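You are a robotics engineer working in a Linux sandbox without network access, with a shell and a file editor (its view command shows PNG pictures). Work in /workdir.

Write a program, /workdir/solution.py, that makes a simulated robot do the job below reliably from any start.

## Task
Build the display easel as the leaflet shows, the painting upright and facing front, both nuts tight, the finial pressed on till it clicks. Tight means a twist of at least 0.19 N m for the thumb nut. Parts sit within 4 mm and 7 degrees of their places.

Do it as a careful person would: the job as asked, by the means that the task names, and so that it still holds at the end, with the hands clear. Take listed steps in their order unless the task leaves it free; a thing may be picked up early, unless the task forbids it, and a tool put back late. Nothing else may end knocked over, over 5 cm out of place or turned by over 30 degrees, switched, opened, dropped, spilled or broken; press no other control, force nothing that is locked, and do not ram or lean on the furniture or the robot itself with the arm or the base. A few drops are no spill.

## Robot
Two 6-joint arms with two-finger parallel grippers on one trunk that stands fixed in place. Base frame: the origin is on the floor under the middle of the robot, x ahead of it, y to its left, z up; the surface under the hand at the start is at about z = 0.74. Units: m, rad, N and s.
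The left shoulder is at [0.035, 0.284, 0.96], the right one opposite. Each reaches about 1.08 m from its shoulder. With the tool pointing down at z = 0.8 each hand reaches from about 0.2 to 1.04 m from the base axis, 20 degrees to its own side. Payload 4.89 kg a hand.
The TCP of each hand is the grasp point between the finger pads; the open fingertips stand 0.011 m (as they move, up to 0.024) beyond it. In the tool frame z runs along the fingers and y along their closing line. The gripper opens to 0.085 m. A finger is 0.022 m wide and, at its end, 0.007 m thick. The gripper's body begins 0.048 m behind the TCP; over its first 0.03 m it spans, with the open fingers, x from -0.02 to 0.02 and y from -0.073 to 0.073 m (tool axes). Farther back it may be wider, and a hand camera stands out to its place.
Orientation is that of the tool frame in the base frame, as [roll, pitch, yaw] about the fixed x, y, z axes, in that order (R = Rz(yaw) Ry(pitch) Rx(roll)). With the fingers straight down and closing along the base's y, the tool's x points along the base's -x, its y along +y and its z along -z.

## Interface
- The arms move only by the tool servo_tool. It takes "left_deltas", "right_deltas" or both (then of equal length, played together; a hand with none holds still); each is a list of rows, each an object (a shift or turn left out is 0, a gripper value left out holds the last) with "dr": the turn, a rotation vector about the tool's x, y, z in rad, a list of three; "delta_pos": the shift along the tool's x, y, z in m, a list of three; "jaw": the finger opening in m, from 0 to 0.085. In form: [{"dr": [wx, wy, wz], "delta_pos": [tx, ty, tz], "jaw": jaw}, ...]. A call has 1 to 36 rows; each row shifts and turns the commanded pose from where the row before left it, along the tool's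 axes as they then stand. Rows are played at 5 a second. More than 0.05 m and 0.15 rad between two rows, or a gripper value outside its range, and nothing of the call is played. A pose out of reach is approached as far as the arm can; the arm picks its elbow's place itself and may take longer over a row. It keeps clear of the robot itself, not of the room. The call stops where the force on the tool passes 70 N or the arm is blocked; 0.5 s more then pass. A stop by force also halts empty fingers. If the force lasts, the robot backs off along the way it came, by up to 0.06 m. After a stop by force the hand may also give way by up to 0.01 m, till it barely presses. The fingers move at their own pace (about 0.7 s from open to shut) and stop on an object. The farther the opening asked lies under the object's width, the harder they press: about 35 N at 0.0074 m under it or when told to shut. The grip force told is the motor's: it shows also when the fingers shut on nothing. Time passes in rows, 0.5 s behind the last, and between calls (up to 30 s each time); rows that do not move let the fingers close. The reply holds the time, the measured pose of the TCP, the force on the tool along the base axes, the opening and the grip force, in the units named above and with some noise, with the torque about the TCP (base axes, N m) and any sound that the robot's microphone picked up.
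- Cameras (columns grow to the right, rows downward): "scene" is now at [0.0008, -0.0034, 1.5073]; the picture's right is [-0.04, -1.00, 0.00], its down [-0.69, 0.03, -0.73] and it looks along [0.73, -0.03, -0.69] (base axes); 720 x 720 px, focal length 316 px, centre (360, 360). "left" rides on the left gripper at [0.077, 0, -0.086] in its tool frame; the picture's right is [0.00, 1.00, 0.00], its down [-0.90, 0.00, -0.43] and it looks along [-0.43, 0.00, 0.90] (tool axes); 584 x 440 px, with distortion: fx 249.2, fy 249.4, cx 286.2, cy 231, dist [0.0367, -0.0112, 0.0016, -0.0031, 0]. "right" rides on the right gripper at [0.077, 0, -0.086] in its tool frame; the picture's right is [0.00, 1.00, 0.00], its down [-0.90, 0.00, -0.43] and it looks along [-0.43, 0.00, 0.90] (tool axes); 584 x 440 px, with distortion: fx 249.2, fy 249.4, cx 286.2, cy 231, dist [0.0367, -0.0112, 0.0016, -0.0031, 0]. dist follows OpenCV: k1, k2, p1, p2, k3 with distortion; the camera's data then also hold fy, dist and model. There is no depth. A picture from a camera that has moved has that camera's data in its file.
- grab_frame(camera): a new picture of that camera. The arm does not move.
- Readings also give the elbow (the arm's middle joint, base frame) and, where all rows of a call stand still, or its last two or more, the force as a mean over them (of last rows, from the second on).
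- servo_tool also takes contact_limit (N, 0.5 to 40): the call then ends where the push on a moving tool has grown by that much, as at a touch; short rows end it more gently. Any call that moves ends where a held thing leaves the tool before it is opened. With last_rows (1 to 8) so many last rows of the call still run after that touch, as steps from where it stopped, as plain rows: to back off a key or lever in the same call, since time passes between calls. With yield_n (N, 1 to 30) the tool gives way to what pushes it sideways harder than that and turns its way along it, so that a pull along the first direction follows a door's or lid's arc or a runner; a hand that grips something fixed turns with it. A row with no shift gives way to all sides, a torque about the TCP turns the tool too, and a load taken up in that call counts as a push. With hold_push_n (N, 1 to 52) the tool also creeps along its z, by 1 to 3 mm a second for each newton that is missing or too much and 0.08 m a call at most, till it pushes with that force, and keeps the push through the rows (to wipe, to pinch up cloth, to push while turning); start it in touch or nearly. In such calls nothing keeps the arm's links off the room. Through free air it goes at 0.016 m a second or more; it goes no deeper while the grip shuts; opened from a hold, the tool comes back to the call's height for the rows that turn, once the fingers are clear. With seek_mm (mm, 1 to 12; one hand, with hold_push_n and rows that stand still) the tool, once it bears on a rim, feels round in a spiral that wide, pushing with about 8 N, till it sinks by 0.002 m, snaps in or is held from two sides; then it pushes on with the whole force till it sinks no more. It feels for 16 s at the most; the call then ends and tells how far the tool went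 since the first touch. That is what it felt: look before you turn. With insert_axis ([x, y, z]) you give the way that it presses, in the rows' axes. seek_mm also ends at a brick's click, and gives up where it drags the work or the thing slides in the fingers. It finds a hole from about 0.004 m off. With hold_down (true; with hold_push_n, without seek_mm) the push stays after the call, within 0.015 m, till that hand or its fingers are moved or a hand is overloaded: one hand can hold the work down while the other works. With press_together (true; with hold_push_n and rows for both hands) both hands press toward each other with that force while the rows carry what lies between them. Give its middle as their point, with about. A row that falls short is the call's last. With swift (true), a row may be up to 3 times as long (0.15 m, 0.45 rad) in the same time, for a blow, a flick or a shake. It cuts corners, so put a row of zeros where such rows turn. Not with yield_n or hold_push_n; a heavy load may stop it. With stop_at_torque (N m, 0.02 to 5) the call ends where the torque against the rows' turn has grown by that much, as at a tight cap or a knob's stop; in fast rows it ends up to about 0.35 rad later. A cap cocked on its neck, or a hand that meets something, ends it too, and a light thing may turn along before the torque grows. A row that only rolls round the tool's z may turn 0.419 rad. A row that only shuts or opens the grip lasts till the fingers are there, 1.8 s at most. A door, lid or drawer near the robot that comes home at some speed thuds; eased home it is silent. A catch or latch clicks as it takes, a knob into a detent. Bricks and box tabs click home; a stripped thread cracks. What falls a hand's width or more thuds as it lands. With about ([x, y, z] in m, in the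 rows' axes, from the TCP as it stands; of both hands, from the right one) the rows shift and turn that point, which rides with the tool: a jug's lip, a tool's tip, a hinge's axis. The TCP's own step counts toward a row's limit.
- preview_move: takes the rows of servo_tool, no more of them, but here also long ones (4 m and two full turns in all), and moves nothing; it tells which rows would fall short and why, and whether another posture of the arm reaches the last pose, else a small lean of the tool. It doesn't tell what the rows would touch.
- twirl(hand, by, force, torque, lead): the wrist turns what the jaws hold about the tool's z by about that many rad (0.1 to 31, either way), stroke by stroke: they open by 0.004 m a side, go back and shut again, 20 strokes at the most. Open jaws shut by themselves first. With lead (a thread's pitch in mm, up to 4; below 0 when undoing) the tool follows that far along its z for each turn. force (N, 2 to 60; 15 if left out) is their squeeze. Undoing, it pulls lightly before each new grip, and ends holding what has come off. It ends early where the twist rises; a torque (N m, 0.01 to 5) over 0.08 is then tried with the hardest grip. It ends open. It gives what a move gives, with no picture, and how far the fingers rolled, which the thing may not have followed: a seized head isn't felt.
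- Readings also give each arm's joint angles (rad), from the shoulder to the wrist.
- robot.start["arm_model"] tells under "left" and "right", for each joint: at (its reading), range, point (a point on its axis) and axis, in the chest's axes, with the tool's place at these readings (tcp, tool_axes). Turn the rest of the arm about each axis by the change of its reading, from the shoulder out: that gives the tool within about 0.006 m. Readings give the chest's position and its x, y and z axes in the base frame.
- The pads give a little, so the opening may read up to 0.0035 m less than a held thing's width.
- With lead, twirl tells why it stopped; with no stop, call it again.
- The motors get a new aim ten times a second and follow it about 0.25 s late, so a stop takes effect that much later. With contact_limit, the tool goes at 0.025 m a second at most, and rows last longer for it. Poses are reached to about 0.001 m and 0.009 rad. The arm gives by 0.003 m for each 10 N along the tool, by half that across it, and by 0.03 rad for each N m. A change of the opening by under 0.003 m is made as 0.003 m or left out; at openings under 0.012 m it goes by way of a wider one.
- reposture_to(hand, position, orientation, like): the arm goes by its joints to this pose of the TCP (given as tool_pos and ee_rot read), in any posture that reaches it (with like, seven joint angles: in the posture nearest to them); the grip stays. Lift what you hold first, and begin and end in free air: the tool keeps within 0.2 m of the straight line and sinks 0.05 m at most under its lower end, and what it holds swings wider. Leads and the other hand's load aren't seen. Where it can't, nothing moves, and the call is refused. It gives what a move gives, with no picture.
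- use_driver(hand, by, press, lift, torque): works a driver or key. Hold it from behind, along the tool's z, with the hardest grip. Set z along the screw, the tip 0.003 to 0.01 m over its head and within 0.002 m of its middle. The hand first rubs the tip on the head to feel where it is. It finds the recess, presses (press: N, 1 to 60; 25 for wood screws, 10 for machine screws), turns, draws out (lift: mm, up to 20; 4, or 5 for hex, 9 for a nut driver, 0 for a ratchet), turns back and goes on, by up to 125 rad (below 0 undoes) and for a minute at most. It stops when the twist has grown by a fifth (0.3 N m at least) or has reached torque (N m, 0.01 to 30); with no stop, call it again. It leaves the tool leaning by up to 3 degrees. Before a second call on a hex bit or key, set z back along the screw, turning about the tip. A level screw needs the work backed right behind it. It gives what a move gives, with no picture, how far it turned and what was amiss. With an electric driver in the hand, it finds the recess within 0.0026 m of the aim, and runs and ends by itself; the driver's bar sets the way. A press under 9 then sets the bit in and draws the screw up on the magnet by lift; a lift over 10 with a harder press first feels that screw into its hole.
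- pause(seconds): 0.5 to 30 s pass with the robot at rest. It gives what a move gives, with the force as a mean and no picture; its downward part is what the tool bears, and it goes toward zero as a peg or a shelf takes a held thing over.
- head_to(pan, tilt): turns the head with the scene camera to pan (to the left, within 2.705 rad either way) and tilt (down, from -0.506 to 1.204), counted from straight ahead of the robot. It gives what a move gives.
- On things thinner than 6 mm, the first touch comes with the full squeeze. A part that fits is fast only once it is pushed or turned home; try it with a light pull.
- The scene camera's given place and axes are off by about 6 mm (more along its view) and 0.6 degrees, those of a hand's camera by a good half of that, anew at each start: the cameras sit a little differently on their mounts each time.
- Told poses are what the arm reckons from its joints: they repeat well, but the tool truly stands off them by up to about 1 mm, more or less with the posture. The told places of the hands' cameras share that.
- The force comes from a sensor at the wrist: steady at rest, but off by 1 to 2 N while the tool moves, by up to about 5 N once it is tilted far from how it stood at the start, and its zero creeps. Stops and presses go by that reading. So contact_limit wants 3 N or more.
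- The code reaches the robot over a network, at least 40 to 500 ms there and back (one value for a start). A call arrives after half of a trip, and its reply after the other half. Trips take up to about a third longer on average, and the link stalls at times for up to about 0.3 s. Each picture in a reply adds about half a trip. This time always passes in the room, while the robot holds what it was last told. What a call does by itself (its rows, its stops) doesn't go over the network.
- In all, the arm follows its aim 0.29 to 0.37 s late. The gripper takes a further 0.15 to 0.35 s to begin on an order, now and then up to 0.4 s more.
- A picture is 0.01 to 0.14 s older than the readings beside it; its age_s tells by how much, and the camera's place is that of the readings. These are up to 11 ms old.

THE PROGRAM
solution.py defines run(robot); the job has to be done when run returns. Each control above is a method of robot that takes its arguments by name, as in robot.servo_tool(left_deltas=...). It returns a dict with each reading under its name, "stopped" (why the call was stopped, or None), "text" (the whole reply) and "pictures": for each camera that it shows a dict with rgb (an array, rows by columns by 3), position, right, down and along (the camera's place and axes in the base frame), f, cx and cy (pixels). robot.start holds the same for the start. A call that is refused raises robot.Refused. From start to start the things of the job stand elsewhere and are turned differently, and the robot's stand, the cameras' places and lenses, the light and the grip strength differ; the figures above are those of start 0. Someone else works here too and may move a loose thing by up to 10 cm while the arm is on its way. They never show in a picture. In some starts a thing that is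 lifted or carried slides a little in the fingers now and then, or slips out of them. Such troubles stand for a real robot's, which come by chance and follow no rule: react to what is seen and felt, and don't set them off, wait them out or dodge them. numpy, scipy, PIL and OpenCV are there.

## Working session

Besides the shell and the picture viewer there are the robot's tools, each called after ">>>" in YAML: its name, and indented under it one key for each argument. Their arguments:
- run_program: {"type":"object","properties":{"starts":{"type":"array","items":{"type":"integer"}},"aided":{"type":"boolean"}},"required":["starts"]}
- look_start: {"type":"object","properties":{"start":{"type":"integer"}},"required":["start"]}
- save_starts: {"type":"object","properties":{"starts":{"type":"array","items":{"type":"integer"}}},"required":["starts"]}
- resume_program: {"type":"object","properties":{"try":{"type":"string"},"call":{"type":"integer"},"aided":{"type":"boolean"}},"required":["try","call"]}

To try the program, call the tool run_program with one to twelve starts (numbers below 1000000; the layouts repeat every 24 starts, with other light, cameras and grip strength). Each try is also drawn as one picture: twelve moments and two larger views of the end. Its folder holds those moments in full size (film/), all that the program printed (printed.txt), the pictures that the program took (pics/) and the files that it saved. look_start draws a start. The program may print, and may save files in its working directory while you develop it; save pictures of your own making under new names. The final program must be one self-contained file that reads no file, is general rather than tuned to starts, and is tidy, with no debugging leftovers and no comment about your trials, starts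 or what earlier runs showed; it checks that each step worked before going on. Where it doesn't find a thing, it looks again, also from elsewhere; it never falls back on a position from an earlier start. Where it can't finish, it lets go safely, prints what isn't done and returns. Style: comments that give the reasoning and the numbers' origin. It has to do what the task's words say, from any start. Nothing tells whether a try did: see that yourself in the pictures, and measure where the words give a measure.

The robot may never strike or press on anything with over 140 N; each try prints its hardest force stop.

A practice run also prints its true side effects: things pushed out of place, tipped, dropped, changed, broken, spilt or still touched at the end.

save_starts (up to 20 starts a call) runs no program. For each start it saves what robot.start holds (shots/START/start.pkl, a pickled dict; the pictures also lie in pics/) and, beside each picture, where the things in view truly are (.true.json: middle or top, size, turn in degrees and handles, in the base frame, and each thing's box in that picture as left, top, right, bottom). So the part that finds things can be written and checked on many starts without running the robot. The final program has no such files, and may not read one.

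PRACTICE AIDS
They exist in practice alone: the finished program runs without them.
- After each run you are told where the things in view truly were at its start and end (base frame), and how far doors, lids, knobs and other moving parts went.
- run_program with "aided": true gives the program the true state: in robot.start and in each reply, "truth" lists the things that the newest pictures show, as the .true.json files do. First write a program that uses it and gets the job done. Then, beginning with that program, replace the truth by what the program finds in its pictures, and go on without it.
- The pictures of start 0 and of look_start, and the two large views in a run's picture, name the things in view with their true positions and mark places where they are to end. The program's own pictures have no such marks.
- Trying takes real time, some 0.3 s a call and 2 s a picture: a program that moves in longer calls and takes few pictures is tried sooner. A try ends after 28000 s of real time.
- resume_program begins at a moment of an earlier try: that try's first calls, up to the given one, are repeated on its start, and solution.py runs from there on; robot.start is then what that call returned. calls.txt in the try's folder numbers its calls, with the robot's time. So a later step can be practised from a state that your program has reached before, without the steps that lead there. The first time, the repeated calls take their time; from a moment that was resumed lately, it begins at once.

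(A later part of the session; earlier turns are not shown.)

View /workdir/dev/layouts.png

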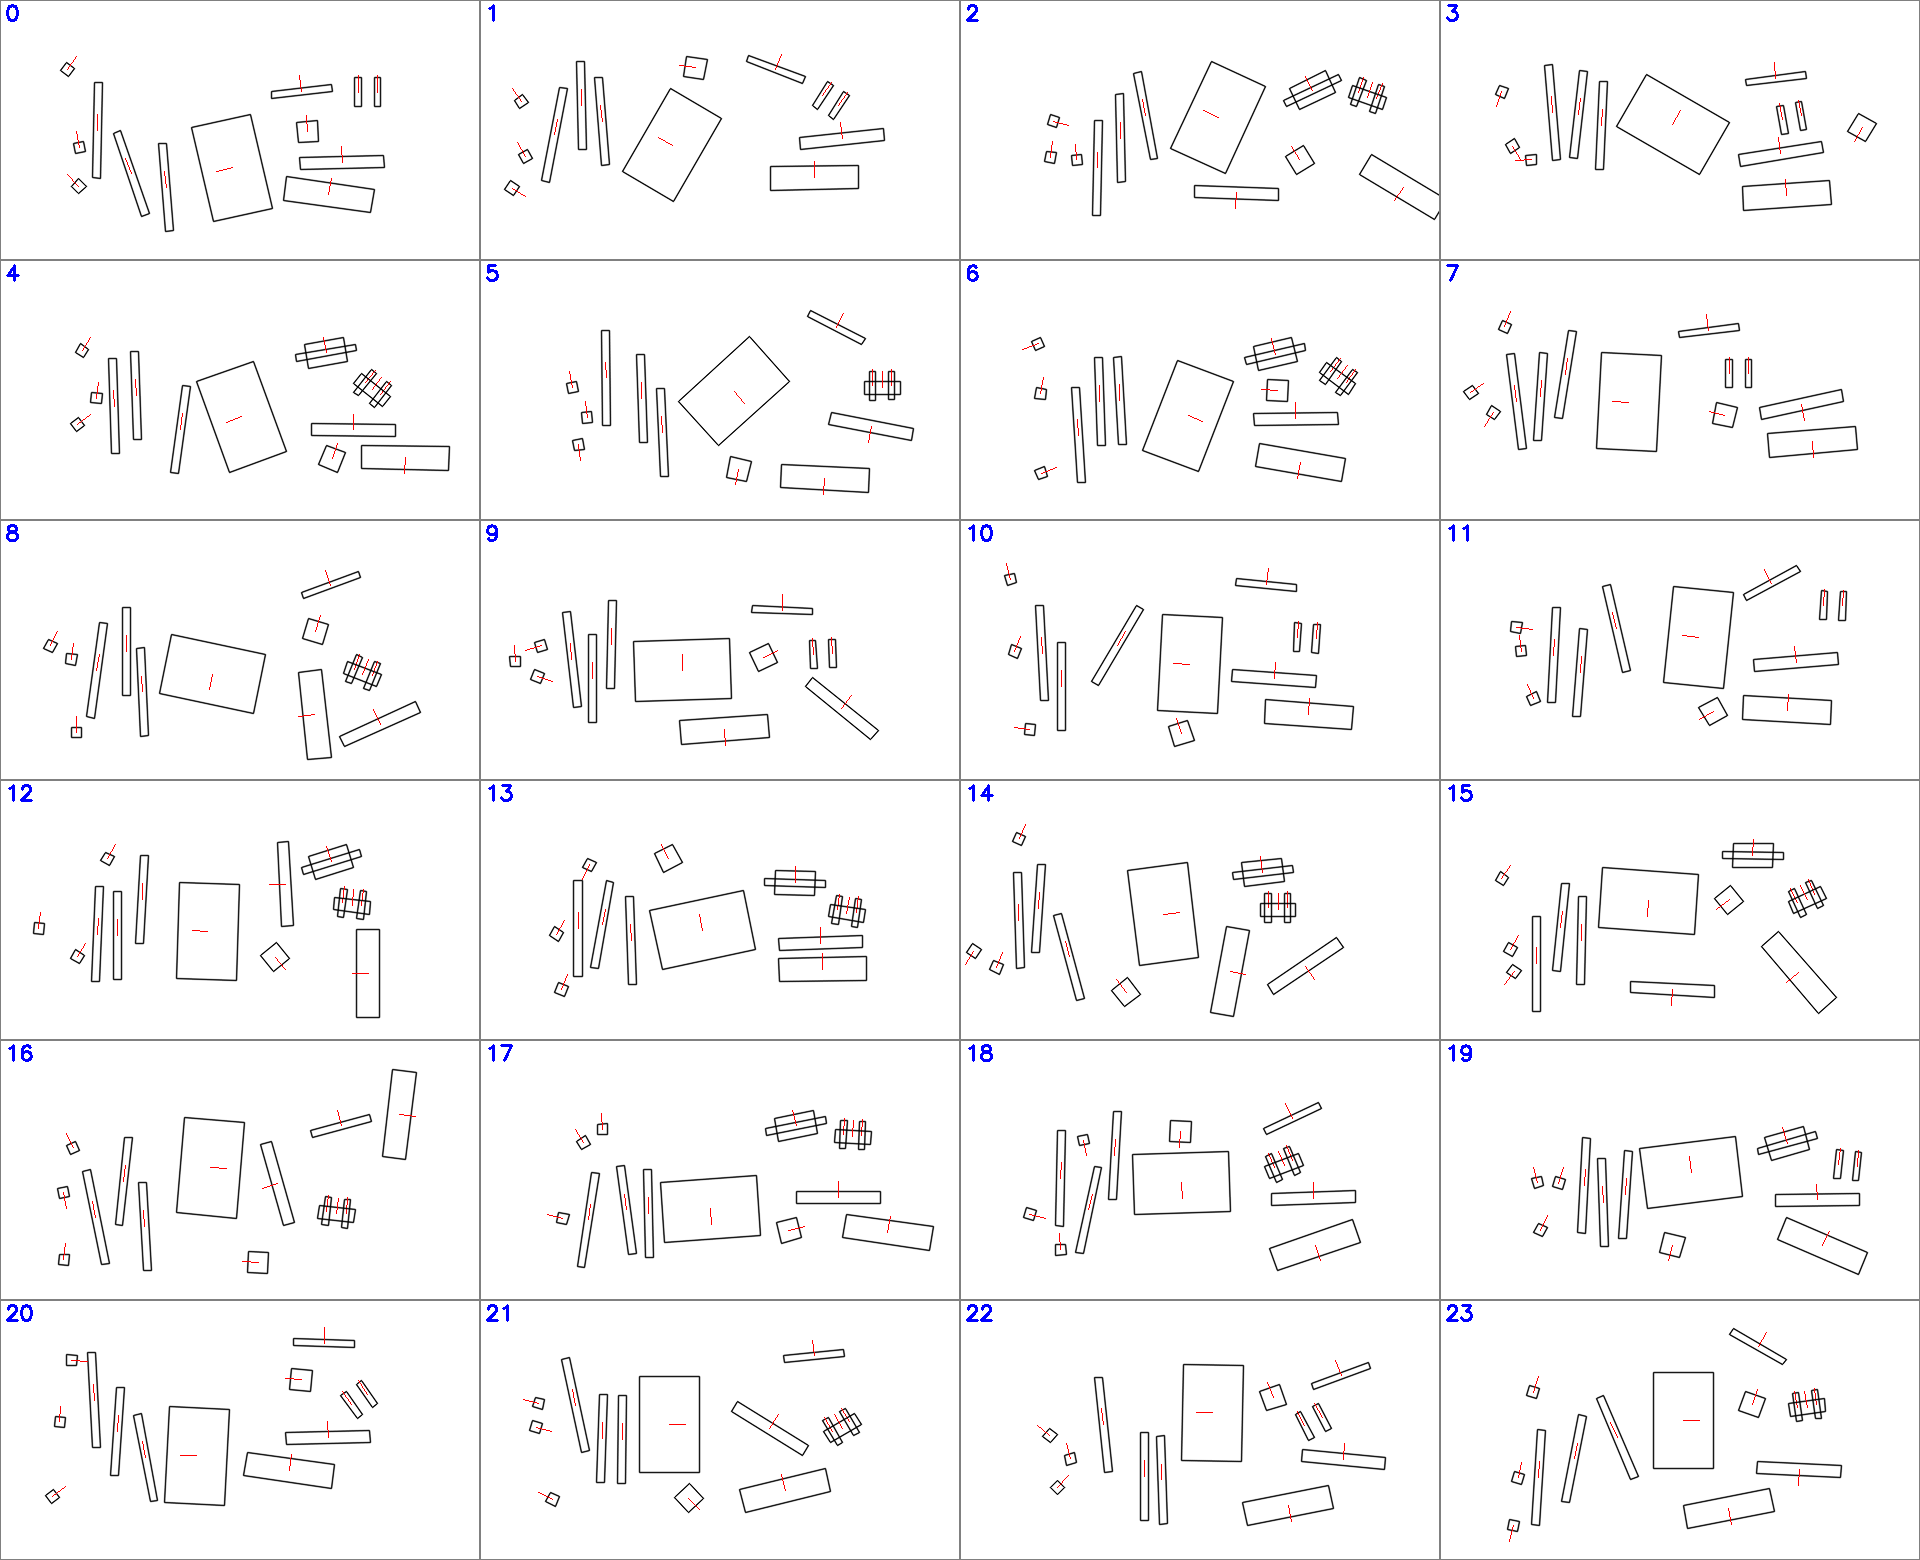

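```bash
cd /workdir; python3 -c "
import pickle,cv2,numpy as np
d=pickle.load(open('shots/0/start.pkl','rb'))
im=d['pictures']['scene']['rgb'][:,:,::-1]
cv2.imwrite('dev/a.png',cv2.resize(im[215:415,220:490],None,fx=5,fy=5,interpolation=cv2.INTER_CUBIC))
"; cat shots/0/pics/000_right.true.json; ls shots/0/pics runs/*
```

```text
{"time_s": 0.0, "things": [{"name": "easel base", "centre": [0.78, -0.03, 0.756], "size": [0.24, 0.15, 0.032], "yaw": 13.0, "tilt": 0, "foot_top_z": [0.74, 0.772], "box": [342, 209, 457, 354]}, {"name": "easel upright", "centre": [0.732, 0.135, 0.747], "size": [0.02, 0.014, 0.22], "yaw": -86.0, "tilt": 90, "foot_top_z": [0.74, 0.754], "box": [483, 193, 543, 315]}, {"name": "easel upright", "centre": [0.766, 0.222, 0.747], "size": [0.02, 0.014, 0.22], "yaw": -71.0, "tilt": 90, "foot_top_z": [0.74, 0.754], "box": [538, 217, 574, 328]}, {"name": "easel mast", "centre": [0.874, 0.306, 0.747], "size": [0.02, 0.014, 0.238], "yaw": -91.0, "tilt": 90, "foot_top_z": [0.74, 0.754], "box": [538, 281, 593, 372]}, {"name": "ledge peg", "centre": [0.97, -0.345, 0.751], "size": [0.016, 0.016, 0.071], "yaw": -90.0, "tilt": 90, "foot_top_z": [0.742, 0.761], "box": [214, 348, 224, 377]}, {"name": "ledge peg", "centre": [0.97, -0.393, 0.751], "size": [0.016, 0.016, 0.071], "yaw": -90.0, "tilt": 90, "foot_top_z": [0.742, 0.761], "box": [189, 348, 201, 377]}, {"name": "easel ledge", "centre": [0.713, -0.272, 0.751], "size": [0.22, 0.059, 0.022], "yaw": -98.0, "tilt": 0, "foot_top_z": [0.74, 0.762], "box": [175, 221, 324, 270]}, {"name": "lighthouse painting", "centre": [0.971, -0.204, 0.797], "size": [0.152, 0.102, 0.017], "yaw": -83.0, "tilt": 90, "foot_top_z": [0.746, 0.848], "box": [246, 356, 339, 422]}, {"name": "canvas clamp", "centre": [0.871, -0.219, 0.752],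 "size": [0.052, 0.052, 0.024], "yaw": -85.0, "tilt": 0, "foot_top_z": [0.74, 0.764], "box": [268, 309, 299, 342]}, {"name": "easel top rail", "centre": [0.794, -0.305, 0.746], "size": [0.21, 0.03, 0.012], "yaw": -89.0, "tilt": 0, "foot_top_z": [0.74, 0.752], "box": [194, 280, 296, 300]}, {"name": "thumb nut", "centre": [0.735, 0.353, 0.747], "size": [0.026, 0.026, 0.014], "yaw": -45.0, "tilt": 0, "foot_top_z": [0.74, 0.754]}, {"name": "thumb nut", "centre": [0.831, 0.351, 0.747], "size": [0.026, 0.026, 0.014], "yaw": -79.0, "tilt": 0, "foot_top_z": [0.74, 0.754]}, {"name": "mast finial", "centre": [1.026, 0.382, 0.754], "size": [0.025, 0.025, 0.028], "yaw": -127.0, "tilt": 0, "foot_top_z": [0.74, 0.768], "box": [566, 378, 588, 396]}]}runs/002_start1:
pics

shots/0/pics:
000_left.json
000_left.png
000_left.true.json
000_right.json
000_right.png
000_right.true.json
000_scene.json
000_scene.png
000_scene.true.json
```

View /workdir/dev/a.png

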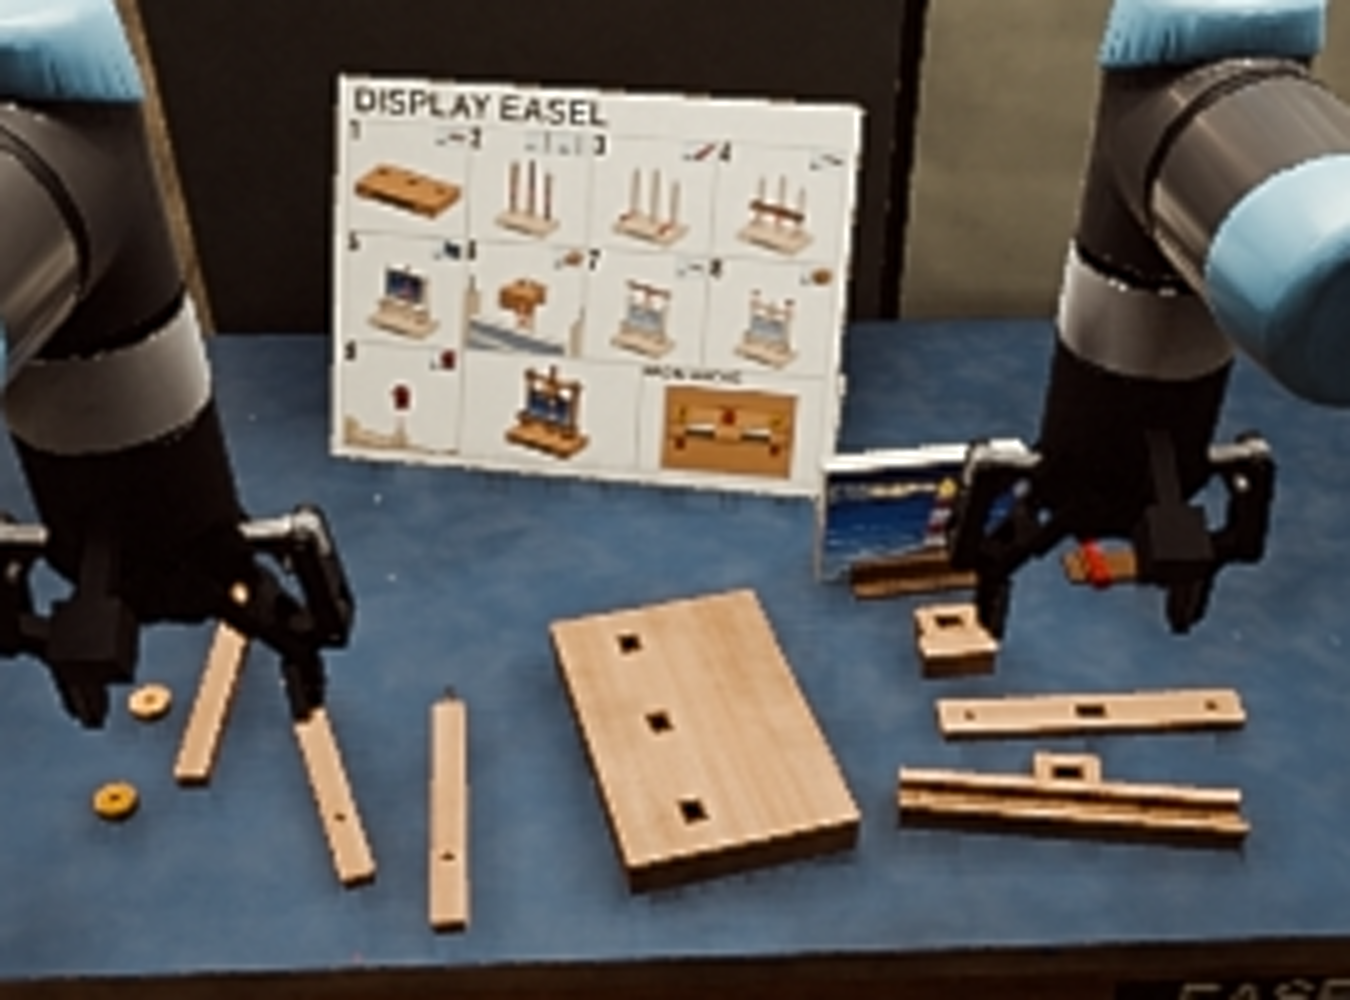

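```bash
cd /workdir; cat > dev/lib0.py <<'E'
import numpy as np, cv2, pickle, time, os, sys
from scipy.spatial.transform import Rotation as Rot
np.set_printoptions(precision=4, suppress=True, linewidth=200)
def rpy(a): return Rot.from_euler('xyz', a).as_matrix()
def rv(v): return Rot.from_rotvec(v).as_matrix()
def Rz(a): return rv([0,0,a])
def Ry(a): return rv([0,a,0])
def Rx(a): return rv([a,0,0])
DOWN=np.diag([-1.,1,-1])
class Bot:
    def __init__(s, robot):
        s.r=robot; s.last=robot.start; s.n=0
    def pose(s,h): return np.array(s.last[h+'_tool_pos']), rpy(s.last[h+'_ee_rot'])
    def rows(s,p0,R0,p1,R1,step=0.04,turn=0.12,n=None):
        w=Rot.from_matrix(R0.T@R1).as_rotvec()
        if n is None: n=int(max(1,np.ceil(np.linalg.norm(p1-p0)/step),np.ceil(np.linalg.norm(w)/turn)))
        out=[];R=R0
        for i in range(n):
            out.append({'delta_pos':(R.T@((p1-p0)/n)).tolist(),'dr':(w/n).tolist()}); R=R@rv(w/n)
        return out
    def call(s,h,rows,verbose=True,**kw):
        for i in range(0,len(rows),36):
            t=time.time()
            s.last=s.r.servo_tool(**{h+'_deltas':rows[i:i+36]},**kw)
            if verbose: print(h,'t',s.last['time_s'],'pos',s.last[h+'_tool_pos'],'rot',s.last[h+'_ee_rot'],'F',s.last[h+'_wrist_force'],'T',s.last[h+'_ft_torque'],'w',s.last[h+'_grip_width'],s.last[h+'_grip_force'],'stop',s.last['stopped'],'q',s.last[h+'_joint angles'],'real %.1f'%(time.time()-t))
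            if s.last['stopped']: break
        return s.last
    def move(s,h,p,R=None,jaw=None,step=0.04,turn=0.12,**kw):
        p0,R0=s.pose(h)
        if R is None: R=R0
        rows=s.rows(p0,R0,np.array(p,float),R,step,turn)
        if jaw is not None: rows[0]['jaw']=jaw
        return s.call(h,rows,**kw)
    def jaw(s,h,w): return s.call(h,[{'jaw':w}])
    def snap(s,cam,name=None):
        t=time.time()
        r=s.r.grab_frame(camera=cam); s.n+=1
        name=name or '%03d'%s.n
        d=dict(r['pictures'][cam]); d['reply']={k:v for k,v in r.items() if k!='pictures'}
        pickle.dump(d,open(f'snap_{name}_{cam}.pkl','wb'))
        print('snap',name,cam,'real %.1f'%(time.time()-t))
        return d
E
cat dev/lib0.py > solution.py; cat >> solution.py <<'E'
def run(robot):
    b=Bot(robot)
    print(os.getcwd(), os.listdir('.'), os.path.exists('/workdir/dev/lib0.py'))
    print([a for a in dir(robot) if not a.startswith('_')])
    r=b.move('left',[0.7,0.2,1.0]); print(r['text']); print(r.keys(), r['pictures'].keys())
    # leaflet
    b.move('left',[0.95,0.07,0.98],Ry(-0.9)@DOWN)
    d=b.snap('left','leaf0'); print(d['reply'])
    b.move('left',[1.0,0.12,0.95],Ry(-0.9)@DOWN)
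    b.snap('left','leaf1')
    b.move('left',[1.0,0.0,0.95],Ry(-0.9)@DOWN)
    b.snap('left','leaf2')
    b.move('left',[0.7,0.25,1.0],DOWN)
    r=robot.preview_move(left_deltas=[{'delta_pos':[-0.5,0,0]}]); print(r['text'], r.keys())
    b.snap('scene')
E
```

```text
(no output)
```

>>> run_program:
  starts: [0]
  aided: true

```text
start 0: the program ran to its end; ended at 11 s after 10 calls; force stops 0; side effects: none; picture: runs/004_start0/film.png
truly, at the start (base frame, m): easel base middle [0.78, -0.03, 0.756], turned 13.0 degrees; easel upright middle [0.732, 0.135, 0.747], turned -86.0 degrees; easel upright middle [0.766, 0.222, 0.747], turned -71.0 degrees; easel mast middle [0.874, 0.306, 0.747], turned -91.0 degrees; ledge peg middle [0.97, -0.345, 0.751], turned -90.0 degrees; ledge peg middle [0.97, -0.393, 0.751], turned -90.0 degrees; easel ledge middle [0.713, -0.272, 0.751], turned -98.0 degrees; lighthouse painting middle [0.971, -0.204, 0.797], turned -83.0 degrees; canvas clamp middle [0.871, -0.219, 0.752], turned -85.0 degrees; easel top rail middle [0.794, -0.305, 0.746], turned -89.0 degrees; thumb nut middle [0.735, 0.353, 0.747], turned -45.0 degrees; thumb nut middle [0.831, 0.351, 0.747], turned -79.0 degrees; mast finial middle [1.026, 0.382, 0.754], turned -127.0 degrees
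truly, at the end (base frame, m): easel base middle [0.78, -0.03, 0.756], turned 13.0 degrees; easel upright middle [0.732, 0.135, 0.747], turned -86.0 degrees; easel upright middle [0.766, 0.222, 0.747], turned -71.0 degrees; easel mast middle [0.874, 0.306, 0.747], turned -91.0 degrees; ledge peg middle [0.97, -0.345, 0.751], turned -90.0 degrees; ledge peg middle [0.97, -0.393, 0.751], turned -90.0 degrees; easel ledge middle [0.713, -0.272, 0.751], turned -98.0 degrees; lighthouse painting middle [0.971, -0.204, 0.797], turned -83.0 degrees; canvas clamp middle [0.871, -0.219, 0.752], turned -85.0 degrees; easel top rail middle [0.794, -0.305, 0.746], turned -89.0 degrees; thumb nut middle [0.735, 0.353, 0.747], turned -45.0 degrees; thumb nut middle [0.831, 0.351, 0.747], turned -79.0 degrees; mast finial middle [1.026, 0.382, 0.754], turned -127.0 degrees
p_z': [0.74, 0.754]}, {'name': 'ledge peg', 'centre': [0.97, -0.345, 0.751], 'size': [0.016, 0.016, 0.071], 'yaw': -90.0, 'tilt': 90, 'foot_top_z': [0.742, 0.761]}, {'name': 'ledge peg', 'centre': [0.97, -0.393, 0.751], 'size': [0.016, 0.016, 0.071], 'yaw': -90.0, 'tilt': 90, 'foot_top_z': [0.742, 0.761]}, {'name': 'easel ledge', 'centre': [0.713, -0.272, 0.751], 'size': [0.22, 0.059, 0.022], 'yaw': -98.0, 'tilt': 0, 'foot_top_z': [0.74, 0.762]}, {'name': 'lighthouse painting', 'centre': [0.971, -0.204, 0.797], 'size': [0.152, 0.102, 0.017], 'yaw': -83.0, 'tilt': 90, 'foot_top_z': [0.746, 0.848]}, {'name': 'canvas clamp', 'centre': [0.871, -0.219, 0.752], 'size': [0.052, 0.052, 0.024], 'yaw': -85.0, 'tilt': 0, 'foot_top_z': [0.74, 0.764]}, {'name': 'easel top rail', 'centre': [0.794, -0.305, 0.746], 'size': [0.21, 0.03, 0.012], 'yaw': -89.0, 'tilt': 0, 'foot_top_z': [0.74, 0.752]}, {'name': 'thumb nut', 'centre':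 [0.735, 0.353, 0.747], 'size': [0.026, 0.026, 0.014], 'yaw': -45.0, 'tilt': 0, 'foot_top_z': [0.74, 0.754]}, {'name': 'thumb nut', 'centre': [0.831, 0.351, 0.747], 'size': [0.026, 0.026, 0.014], 'yaw': -79.0, 'tilt': 0, 'foot_top_z': [0.74, 0.754]}, {'name': 'mast finial', 'centre': [1.026, 0.382, 0.754], 'size': [0.025, 0.025, 0.028], 'yaw': -127.0, 'tilt': 0, 'foot_top_z': [0.74, 0.768]}, {'name': 'display easel leaflet', 'centre': [1.202, 0.041, 0.873], 'size': [0.42, 0.193, 0.265], 'yaw': -101.0, 'tilt': 0, 'foot_top_z': [0.74, 1.005]}, {'name': 'canvas holder', 'centre': [0.971, -0.204, 0.752], 'size': [0.1, 0.06, 0.024], 'yaw': -83.0, 'tilt': 0, 'foot_top_z': [0.74, 0.764]}]}
left t 5.8 pos [1.0005, 0.1193, 0.9499] rot [3.14, 0.9, 3.135] F [1.9, 2.5, 2.4] T [-0.23, 0.42, -0.3] w 0.0853 0.4 stop None q [0.213, 1.058, 0.0, 0.894, 2.841, 1.735, 0.129] real 0.8
snap leaf1 left real 1.4
left t 7.4 pos [0.9993, -0.0003, 0.95] rot [3.14, 0.906, -3.14] F [2.7, 3.1, 2.0] T [-0.28, 0.47, -0.36] w 0.0853 0.0 stop None q [0.354, 1.229, 0.0, 0.546, 2.649, 1.85, 0.225] real 1.2
snap leaf2 left real 1.0
left t 10.5 pos [0.7012, 0.2507, 0.9987] rot [-3.138, 0.005, -3.141] F [1.2, -0.2, -0.5] T [0.06, 0.16, 0.0] w 0.0853 0.1 stop None q [0.052, 0.414, 0.0, 1.438, 1.857, 1.567, 0.052] real 2.4
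left hand would fall short: row 1 (row 1: joint 3 at its end (1 is at the shoulder); short by 0.28 m and 0.0 rad; no clear posture reaches the last pose from here) dict_keys(['stopped', 'text', 'left hand would fall short', 'truth', 'pictures'])
snap 004 scene real 1.4
```

```bash
cd /workdir; ls -R runs/004_start0 | head -60; cut -c1-600 runs/004_start0/printed.txt | head -60; cat runs/004_start0/calls.txt
```

```text
runs/004_start0:
calls.txt
film
film.png
pics
printed.txt
snap_004_scene.pkl
snap_leaf0_left.pkl
snap_leaf1_left.pkl
snap_leaf2_left.pkl
solution.py

runs/004_start0/film:
00_0s.png
01_0s.png
02_6s.png
03_6s.png
04_6s.png
05_6s.png
06_11s.png
07_11s.png
08_11s.png
09_11s.png
10_11s.png
11_11s.png

runs/004_start0/pics:
000_left.json
000_left.png
000_right.json
000_right.png
000_scene.json
000_scene.png
003_left.json
003_left.png
006_left.json
006_left.png
008_left.json
008_left.png
011_scene.json
011_scene.png
/workdir/runs/004_start0 ['.link', 'solution.py', 'printed.txt', 'pics'] True
['Refused', 'start']
left t 1.8 pos [0.6995, 0.2002, 1.0001] rot [-3.141, -0.002, 3.141] F [0.4, -0.4, -0.4] T [0.05, 0.03, 0.01] w 0.0853 0.0 stop None q [0.131, 0.449, 0.0, 1.382, 1.827, 1.571, 0.131] real 1.0
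time_s: 1.8
left_tool_pos: [0.6995, 0.2002, 1.0001]
left_ee_rot: [-3.141, -0.002, 3.141]
left_wrist_force: [0.4, -0.4, -0.4]
left_ft_torque: [0.05, 0.03, 0.01]
left_grip_width: 0.0853
left_grip_force: 0.0
left_joint angles: [0.131, 0.449, 0.0, 1.382, 1.827, 1.571, 0.131]
left_elbow: [0.2419, 0.3891, 1.3428]
right_tool_pos: [0.595, -0.2163, 1.0058]
right_ee_rot: [-3.142, -0.002, 3.142]
right_wrist_force: [0.2, -0.2, 0.3]
right_ft_torque: [0.04, 0.03, -0.01]
right_grip_width: 0.0853
right_grip_force: 0.0
right_joint angles: [0.127, 0.204, 0.0, 1.7, 1.902, 1.571, 0.127]
right_elbow: [0.145, -0.402, 1.3761]
left joints allow a turn about the tool's z of: [3.142, -2.793]
chest position: [0.0, 0.0, 0.9602]
chest axes: [[1.0, -0.0001, -0.0001], [0.0001, 1.0, 0.0], [0.0001, 0.0, 1.0]]
head pan, tilt: [-0.038, 0.757]
dict_keys(['stopped', 'text', 'time_s', 'left_tool_pos', 'left_ee_rot', 'left_wrist_force', 'left_ft_torque', 'left_grip_width', 'left_grip_force', 'left_joint angles', 'left_elbow', 'right_tool_pos', 'right_ee_rot', 'right_wrist_force', 'right_ft_torque', 'right_grip_width', 'right_grip_force', 'right_joint angles', 'right_elbow', "left joints allow a turn about the tool's z of", 'chest position', 'chest axes', 'head pan, tilt', 'truth', 'pictures']) dict_keys([])
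left t 4.3 pos [0.9502, 0.0698, 0.9809] rot [3.137, 0.897, -3.14] F [2.2, 3.0, 2.6] T [-0.28, 0.47, -0.35] w 0.0853 0.0 stop None q [0.293, 0.955, 0.0, 1.012, 2.841, 1.805, 0.187] real 1.1
snap leaf0 left real 1.2
{'stopped': None, 'text': 'taken', 'taken': '', 'truth': [{'name': 'easel base', 'centre': [0.78, -0.03, 0.756], 'size': [0.24, 0.15, 0.032], 'yaw': 13.0, 'tilt': 0, 'foot_top_z': [0.74, 0.772]}, {'name': 'easel upright', 'centre': [0.732, 0.135, 0.747], 'size': [0.02, 0.014, 0.22], 'yaw': -86.0, 'tilt': 90, 'foot_top_z': [0.74, 0.754]}, {'name': 'easel upright', 'centre': [0.766, 0.222, 0.747], 'size': [0.02, 0.014, 0.22], 'yaw': -71.0, 'tilt': 90, 'foot_top_z': [0.74, 0.754]}, {'name': 'easel mast', 'centre': [0.874, 0.306, 0.747], 'size': [0.02, 0.014, 0.238], 'yaw': -91.0, 'tilt': 90, 'foo
left t 5.8 pos [1.0005, 0.1193, 0.9499] rot [3.14, 0.9, 3.135] F [1.9, 2.5, 2.4] T [-0.23, 0.42, -0.3] w 0.0853 0.4 stop None q [0.213, 1.058, 0.0, 0.894, 2.841, 1.735, 0.129] real 0.8
snap leaf1 left real 1.4
left t 7.4 pos [0.9993, -0.0003, 0.95] rot [3.14, 0.906, -3.14] F [2.7, 3.1, 2.0] T [-0.28, 0.47, -0.36] w 0.0853 0.0 stop None q [0.354, 1.229, 0.0, 0.546, 2.649, 1.85, 0.225] real 1.2
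snap leaf2 left real 1.0
left t 10.5 pos [0.7012, 0.2507, 0.9987] rot [-3.138, 0.005, -3.141] F [1.2, -0.2, -0.5] T [0.06, 0.16, 0.0] w 0.0853 0.1 stop None q [0.052, 0.414, 0.0, 1.438, 1.857, 1.567, 0.052] real 2.4
left hand would fall short: row 1 (row 1: joint 3 at its end (1 is at the shoulder); short by 0.28 m and 0.0 rad; no clear posture reaches the last pose from here) dict_keys(['stopped', 'text', 'left hand would fall short', 'truth', 'pictures'])
snap 004 scene real 1.4
1 1.8 s servo_tool
2 4.3 s servo_tool
3 4.4 s grab_frame
4 5.8 s servo_tool
5 5.9 s grab_frame
6 7.4 s servo_tool
7 7.5 s grab_frame
8 10.5 s servo_tool
9 10.7 s preview_move
10 10.8 s grab_frame
```

```bash
cd /workdir; python3 -c "
import cv2,numpy as np
ims=[cv2.imread(f'runs/004_start0/pics/{n}_left.png')[::-1,::-1] for n in ['003','006','008']]
cv2.imwrite('dev/a.png',np.vstack([cv2.resize(i[40:330],None,fx=2.4,fy=2.4,interpolation=cv2.INTER_CUBIC) for i in ims[1:]]))
"
```

```text
(no output)
```

View /workdir/dev/a.png

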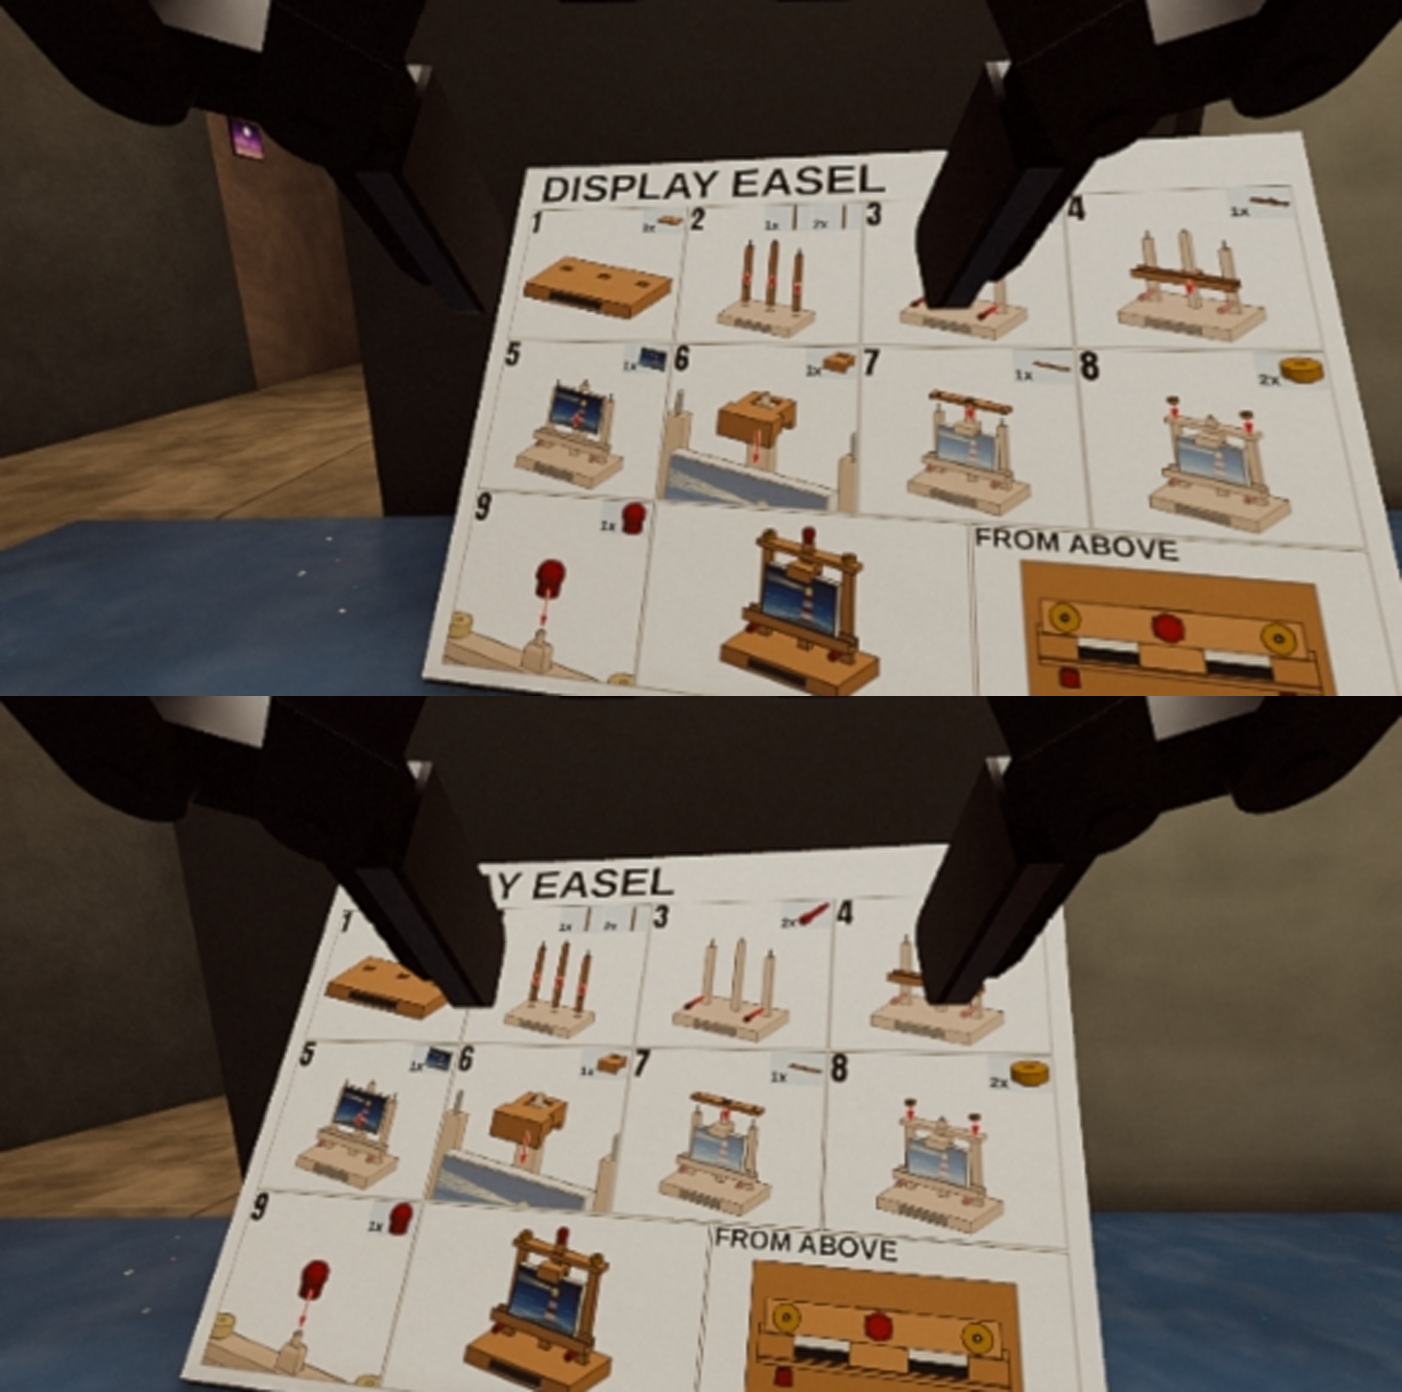

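```bash
cd /workdir; cat > dev/kin0.py <<'E'
import numpy as np, pickle
from scipy.spatial.transform import Rotation as Rot
np.set_printoptions(precision=4, suppress=True, linewidth=200)
d=pickle.load(open('/workdir/shots/0/start.pkl','rb'))
def fk_all(m,q):
    R=np.eye(3);t=np.zeros(3);pts=[];axs=[]
    for i in range(7):
        a=np.array(m['axis'][i]);p=np.array(m['point'][i])
        pts.append(R@p+t);axs.append(R@a)
        if np.linalg.norm(a)<.5: continue
        Q=Rot.from_rotvec(a/np.linalg.norm(a)*(q[i]-m['at'][i])).as_matrix()
        t=R@(p-Q@p)+t;R=R@Q
    return R@np.array(m['tcp'])+t,R@np.array(m['tool_axes']).T,np.array(pts),np.array(axs)
if __name__=='__main__':
  for s in (0,1,5):
    d=pickle.load(open(f'/workdir/shots/{s}/start.pkl','rb'))
    for h in('left','right'):
        m=d['arm_model'][h]
        p,R,P,A=fk_all(m,np.zeros(7)); print(h,p,R.ravel()); print(np.hstack([P,A]))
    print(d['chest position'])
  d=pickle.load(open(f'/workdir/shots/0/start.pkl','rb'))
  m=d['arm_model']['left']
  p,R,P,A=fk_all(m,[0.354, 1.229, 0.0, 0.546, 2.649, 1.85, 0.225]); print(p+d['chest position'],Rot.from_matrix(R).as_euler('xyz'))
E
python3 dev/kin0.py; python3 - <<'E'
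import pickle
for s in range(24):
    d=pickle.load(open(f'/workdir/shots/{s}/start.pkl','rb'))
    print(s,d['left_tool_pos'],d['right_tool_pos'],d['chest position'],d['head pan, tilt'],{k:(round(v['f'],1),v['cx'],v['cy']) for k,v in d['pictures'].items()})
E
```

```text
left [0.16  0.044 0.817] [-1.     -0.      0.     -0.      0.0001 -1.      0.     -1.     -0.0001]
[[ 0.06    0.42    0.      0.      0.     -1.    ]
 [ 0.06    0.282   0.     -0.0001  1.      0.    ]
 [ 0.06    0.282   0.      0.      0.      0.    ]
 [ 0.0599  0.413   0.425  -0.0001  1.     -0.    ]
 [ 0.0599  0.413   0.817   0.0001 -1.     -0.    ]
 [ 0.06    0.286   0.817   1.      0.0001  0.    ]
 [ 0.16    0.186   0.817  -0.      1.      0.0001]]
right [ 0.1599 -0.0439  0.817 ] [-1.     -0.     -0.0002 -0.0002 -0.      1.     -0.      1.      0.    ]
[[ 0.06   -0.42    0.      0.      0.      1.    ]
 [ 0.06   -0.282   0.     -0.0001  1.      0.    ]
 [ 0.06   -0.282   0.      0.      0.      0.    ]
 [ 0.06   -0.413   0.4249 -0.0001  1.     -0.    ]
 [ 0.06   -0.4131  0.8169  0.0001 -1.      0.    ]
 [ 0.06   -0.286   0.8169 -1.     -0.0001 -0.0001]
 [ 0.1599 -0.186   0.8169 -0.0002  1.      0.    ]]
[-0.0001, 0.0, 0.9602]
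left [0.1599 0.044  0.817 ] [-1.      0.0001  0.0001 -0.0001 -0.0001 -1.     -0.0001 -1.      0.0001]
[[ 0.06    0.42    0.      0.      0.     -1.    ]
 [ 0.06    0.282   0.     -0.0001  1.      0.    ]
 [ 0.06    0.282   0.      0.      0.      0.    ]
 [ 0.06    0.413   0.4249 -0.0001  1.     -0.    ]
 [ 0.0599  0.413   0.817   0.0001 -1.     -0.    ]
 [ 0.0599  0.286   0.817   1.      0.0001 -0.    ]
 [ 0.1599  0.186   0.817  -0.0001  1.     -0.0001]]
right [ 0.1601 -0.044   0.817 ] [-1.      0.0001  0.0001  0.0001  0.0001  1.      0.0001  1.     -0.0001]
[[ 0.06   -0.42    0.      0.      0.      1.    ]
 [ 0.06   -0.282   0.      0.0001  1.      0.    ]
 [ 0.06   -0.282   0.      0.      0.      0.    ]
 [ 0.0601 -0.413   0.425   0.0001  1.      0.    ]
 [ 0.0601 -0.413   0.817  -0.0001 -1.      0.    ]
 [ 0.0601 -0.286   0.817  -1.      0.0001  0.    ]
 [ 0.1601 -0.186   0.817   0.0001  1.     -0.0001]]
[0.0002, -0.0, 0.9599]
left [0.1601 0.044  0.8169] [-1.     -0.0001  0.0001 -0.0001  0.0001 -1.      0.0001 -1.     -0.0001]
[[ 0.06    0.42    0.      0.      0.     -1.    ]
 [ 0.06    0.282   0.     -0.0001  1.      0.    ]
 [ 0.06    0.282   0.      0.      0.      0.    ]
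 [ 0.06    0.413   0.425  -0.0001  1.      0.    ]
 [ 0.06    0.413   0.8169  0.0001 -1.     -0.    ]
 [ 0.06    0.286   0.8169  1.      0.0001 -0.0001]
 [ 0.1601  0.186   0.817  -0.0001  1.      0.0001]]
right [ 0.1599 -0.0438  0.817 ] [-1.      0.     -0.0001 -0.0001 -0.0001  1.      0.      1.      0.0001]
[[ 0.06   -0.42    0.      0.      0.      1.    ]
 [ 0.06   -0.282   0.     -0.0001  1.      0.    ]
 [ 0.06   -0.282   0.      0.      0.      0.    ]
 [ 0.06   -0.413   0.425  -0.0001  1.     -0.    ]
 [ 0.06   -0.413   0.817   0.0001 -1.      0.    ]
 [ 0.06   -0.286   0.817  -1.     -0.0001  0.0001]
 [ 0.16   -0.1859  0.817  -0.0001  1.      0.0001]]
[-0.0002, 0.0001, 0.96]
[0.9998 0.001  0.9507] [ 3.1395  0.906  -3.1404]
0 [0.5243, 0.1991, 1.0301] [0.595, -0.2162, 1.0058] [-0.0001, 0.0, 0.9602] [-0.038, 0.757] {'scene': (316.0, 360.0, 360.0), 'right': (249.2, 286.2, 231.0), 'left': (249.2, 286.2, 231.0)}
1 [0.6013, 0.2803, 1.0209] [0.5776, -0.1543, 0.9974] [0.0002, -0.0, 0.9599] [0.059, 0.686] {'scene': (278.7, 360.0, 360.0), 'right': (249.2, 286.2, 231.0), 'left': (249.2, 286.2, 231.0)}
2 [0.5361, 0.1645, 1.0614] [0.667, -0.3883, 1.0624] [-0.0001, 0.0, 0.96] [-0.206, 0.819] {'scene': (353.0, 360.0, 360.0), 'right': (249.2, 286.2, 231.0), 'left': (249.2, 286.2, 231.0)}
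3 [0.5352, 0.1658, 1.043] [0.4063, -0.6144, 1.0053] [0.0001, 0.0001, 0.9599] [-0.014, 0.632] {'scene': (337.0, 360.0, 360.0), 'right': (249.2, 286.2, 231.0), 'left': (249.2, 286.2, 231.0)}
4 [0.6589, 0.1889, 1.0156] [0.6405, -0.3579, 1.0109] [0.0, -0.0001, 0.9601] [-0.096, 0.74] {'scene': (343.3, 360.0, 360.0), 'right': (249.2, 286.2, 231.0), 'left': (249.2, 286.2, 231.0)}
5 [0.6458, 0.2491, 1.0934] [0.5854, -0.2886, 1.03] [-0.0002, 0.0001, 0.96] [-0.021, 0.747] {'scene': (316.6, 360.0, 360.0), 'right': (249.2, 286.2, 231.0), 'left': (249.2, 286.2, 231.0)}
6 [0.5148, 0.2203, 1.0795] [0.6082, -0.275, 0.9881] [-0.0, -0.0001, 0.96] [0.026, 0.632] {'scene': (324.7, 360.0, 360.0), 'right': (249.2, 286.2, 231.0), 'left': (249.2, 286.2, 231.0)}
7 [0.6896, 0.3814, 1.0083] [0.5241, -0.2002, 1.0783] [-0.0, 0.0, 0.9599] [-0.072, 0.78] {'scene': (321.5, 360.0, 360.0), 'right': (249.2, 286.2, 231.0), 'left': (249.2, 286.2, 231.0)}
8 [0.6715, 0.3604, 1.0434] [0.5358, -0.1639, 1.0073] [0.0, 0.0, 0.9601] [0.0, 0.583] {'scene': (280.4, 360.0, 360.0), 'right': (249.2, 286.2, 231.0), 'left': (249.2, 286.2, 231.0)}
9 [0.6832, 0.3216, 1.0295] [0.5417, -0.1437, 1.0915] [-0.0, 0.0001, 0.9599] [-0.016, 0.78] {'scene': (322.8, 360.0, 360.0), 'right': (249.2, 286.2, 231.0), 'left': (249.2, 286.2, 231.0)}
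10 [0.7106, 0.2548, 1.0092] [0.6039, -0.2208, 1.0927] [-0.0001, -0.0, 0.9599] [-0.014, 0.742] {'scene': (275.8, 360.0, 360.0), 'right': (249.2, 286.2, 231.0), 'left': (249.2, 286.2, 231.0)}
11 [0.7053, 0.3196, 1.0188] [0.5778, -0.3061, 1.0547] [-0.0001, 0.0002, 0.9599] [0.014, 0.614] {'scene': (372.0, 360.0, 360.0), 'right': (249.2, 286.2, 231.0), 'left': (249.2, 286.2, 231.0)}
12 [0.6242, 0.2695, 1.0703] [0.7199, -0.361, 1.0045] [0.0, 0.0, 0.96] [-0.042, 0.529] {'scene': (276.4, 360.0, 360.0), 'right': (249.2, 286.2, 231.0), 'left': (249.2, 286.2, 231.0)}
13 [0.7084, 0.3751, 0.9937] [0.635, -0.2928, 0.9964] [0.0, -0.0001, 0.96] [-0.084, 0.752] {'scene': (325.5, 360.0, 360.0), 'right': (249.2, 286.2, 231.0), 'left': (249.2, 286.2, 231.0)}
14 [0.6346, 0.3431, 1.0233] [0.6207, -0.2342, 1.0253] [-0.0001, 0.0001, 0.9599] [-0.003, 0.717] {'scene': (345.2, 360.0, 360.0), 'right': (249.2, 286.2, 231.0), 'left': (249.2, 286.2, 231.0)}
15 [0.6926, 0.3329, 1.0225] [0.6499, -0.2501, 0.995] [-0.0, 0.0001, 0.9601] [-0.002, 0.586] {'scene': (275.7, 360.0, 360.0), 'right': (249.2, 286.2, 231.0), 'left': (249.2, 286.2, 231.0)}
16 [0.5726, 0.1945, 1.0961] [0.5302, -0.182, 1.0511] [-0.0, 0.0001, 0.9601] [0.005, 0.731] {'scene': (327.6, 360.0, 360.0), 'right': (249.2, 286.2, 231.0), 'left': (249.2, 286.2, 231.0)}
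17 [0.5248, 0.1976, 1.053] [0.63, -0.3063, 1.0021] [0.0002, 0.0, 0.96] [-0.096, 0.585] {'scene': (270.4, 360.0, 360.0), 'right': (249.2, 286.2, 231.0), 'left': (249.2, 286.2, 231.0)}
18 [0.5617, 0.244, 0.997] [0.5809, -0.2666, 1.0292] [0.0001, -0.0001, 0.9599] [-0.122, 0.675] {'scene': (330.0, 360.0, 360.0), 'right': (249.2, 286.2, 231.0), 'left': (249.2, 286.2, 231.0)}
19 [0.625, 0.1946, 1.0473] [0.6628, -0.2754, 1.0935] [-0.0002, -0.0001, 0.9601] [-0.148, 0.579] {'scene': (296.1, 360.0, 360.0), 'right': (249.2, 286.2, 231.0), 'left': (249.2, 286.2, 231.0)}
20 [0.6244, 0.3942, 1.0405] [0.5747, -0.2117, 1.0074] [0.0003, -0.0, 0.96] [0.08, 0.578] {'scene': (293.2, 360.0, 360.0), 'right': (249.2, 286.2, 231.0), 'left': (249.2, 286.2, 231.0)}
21 [0.5953, 0.2935, 1.0925] [0.6024, -0.1405, 1.0128] [-0.0, -0.0001, 0.96] [0.049, 0.724] {'scene': (371.6, 360.0, 360.0), 'right': (249.2, 286.2, 231.0), 'left': (249.2, 286.2, 231.0)}
22 [0.6834, 0.2992, 1.0515] [0.55, -0.2531, 1.0296] [-0.0001, 0.0, 0.96] [-0.094, 0.693] {'scene': (312.9, 360.0, 360.0), 'right': (249.2, 286.2, 231.0), 'left': (249.2, 286.2, 231.0)}
23 [0.5226, 0.2029, 1.0038] [0.6137, -0.261, 1.016] [0.0001, -0.0001, 0.96] [-0.049, 0.752] {'scene': (329.1, 360.0, 360.0), 'right': (249.2, 286.2, 231.0), 'left': (249.2, 286.2, 231.0)}
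```

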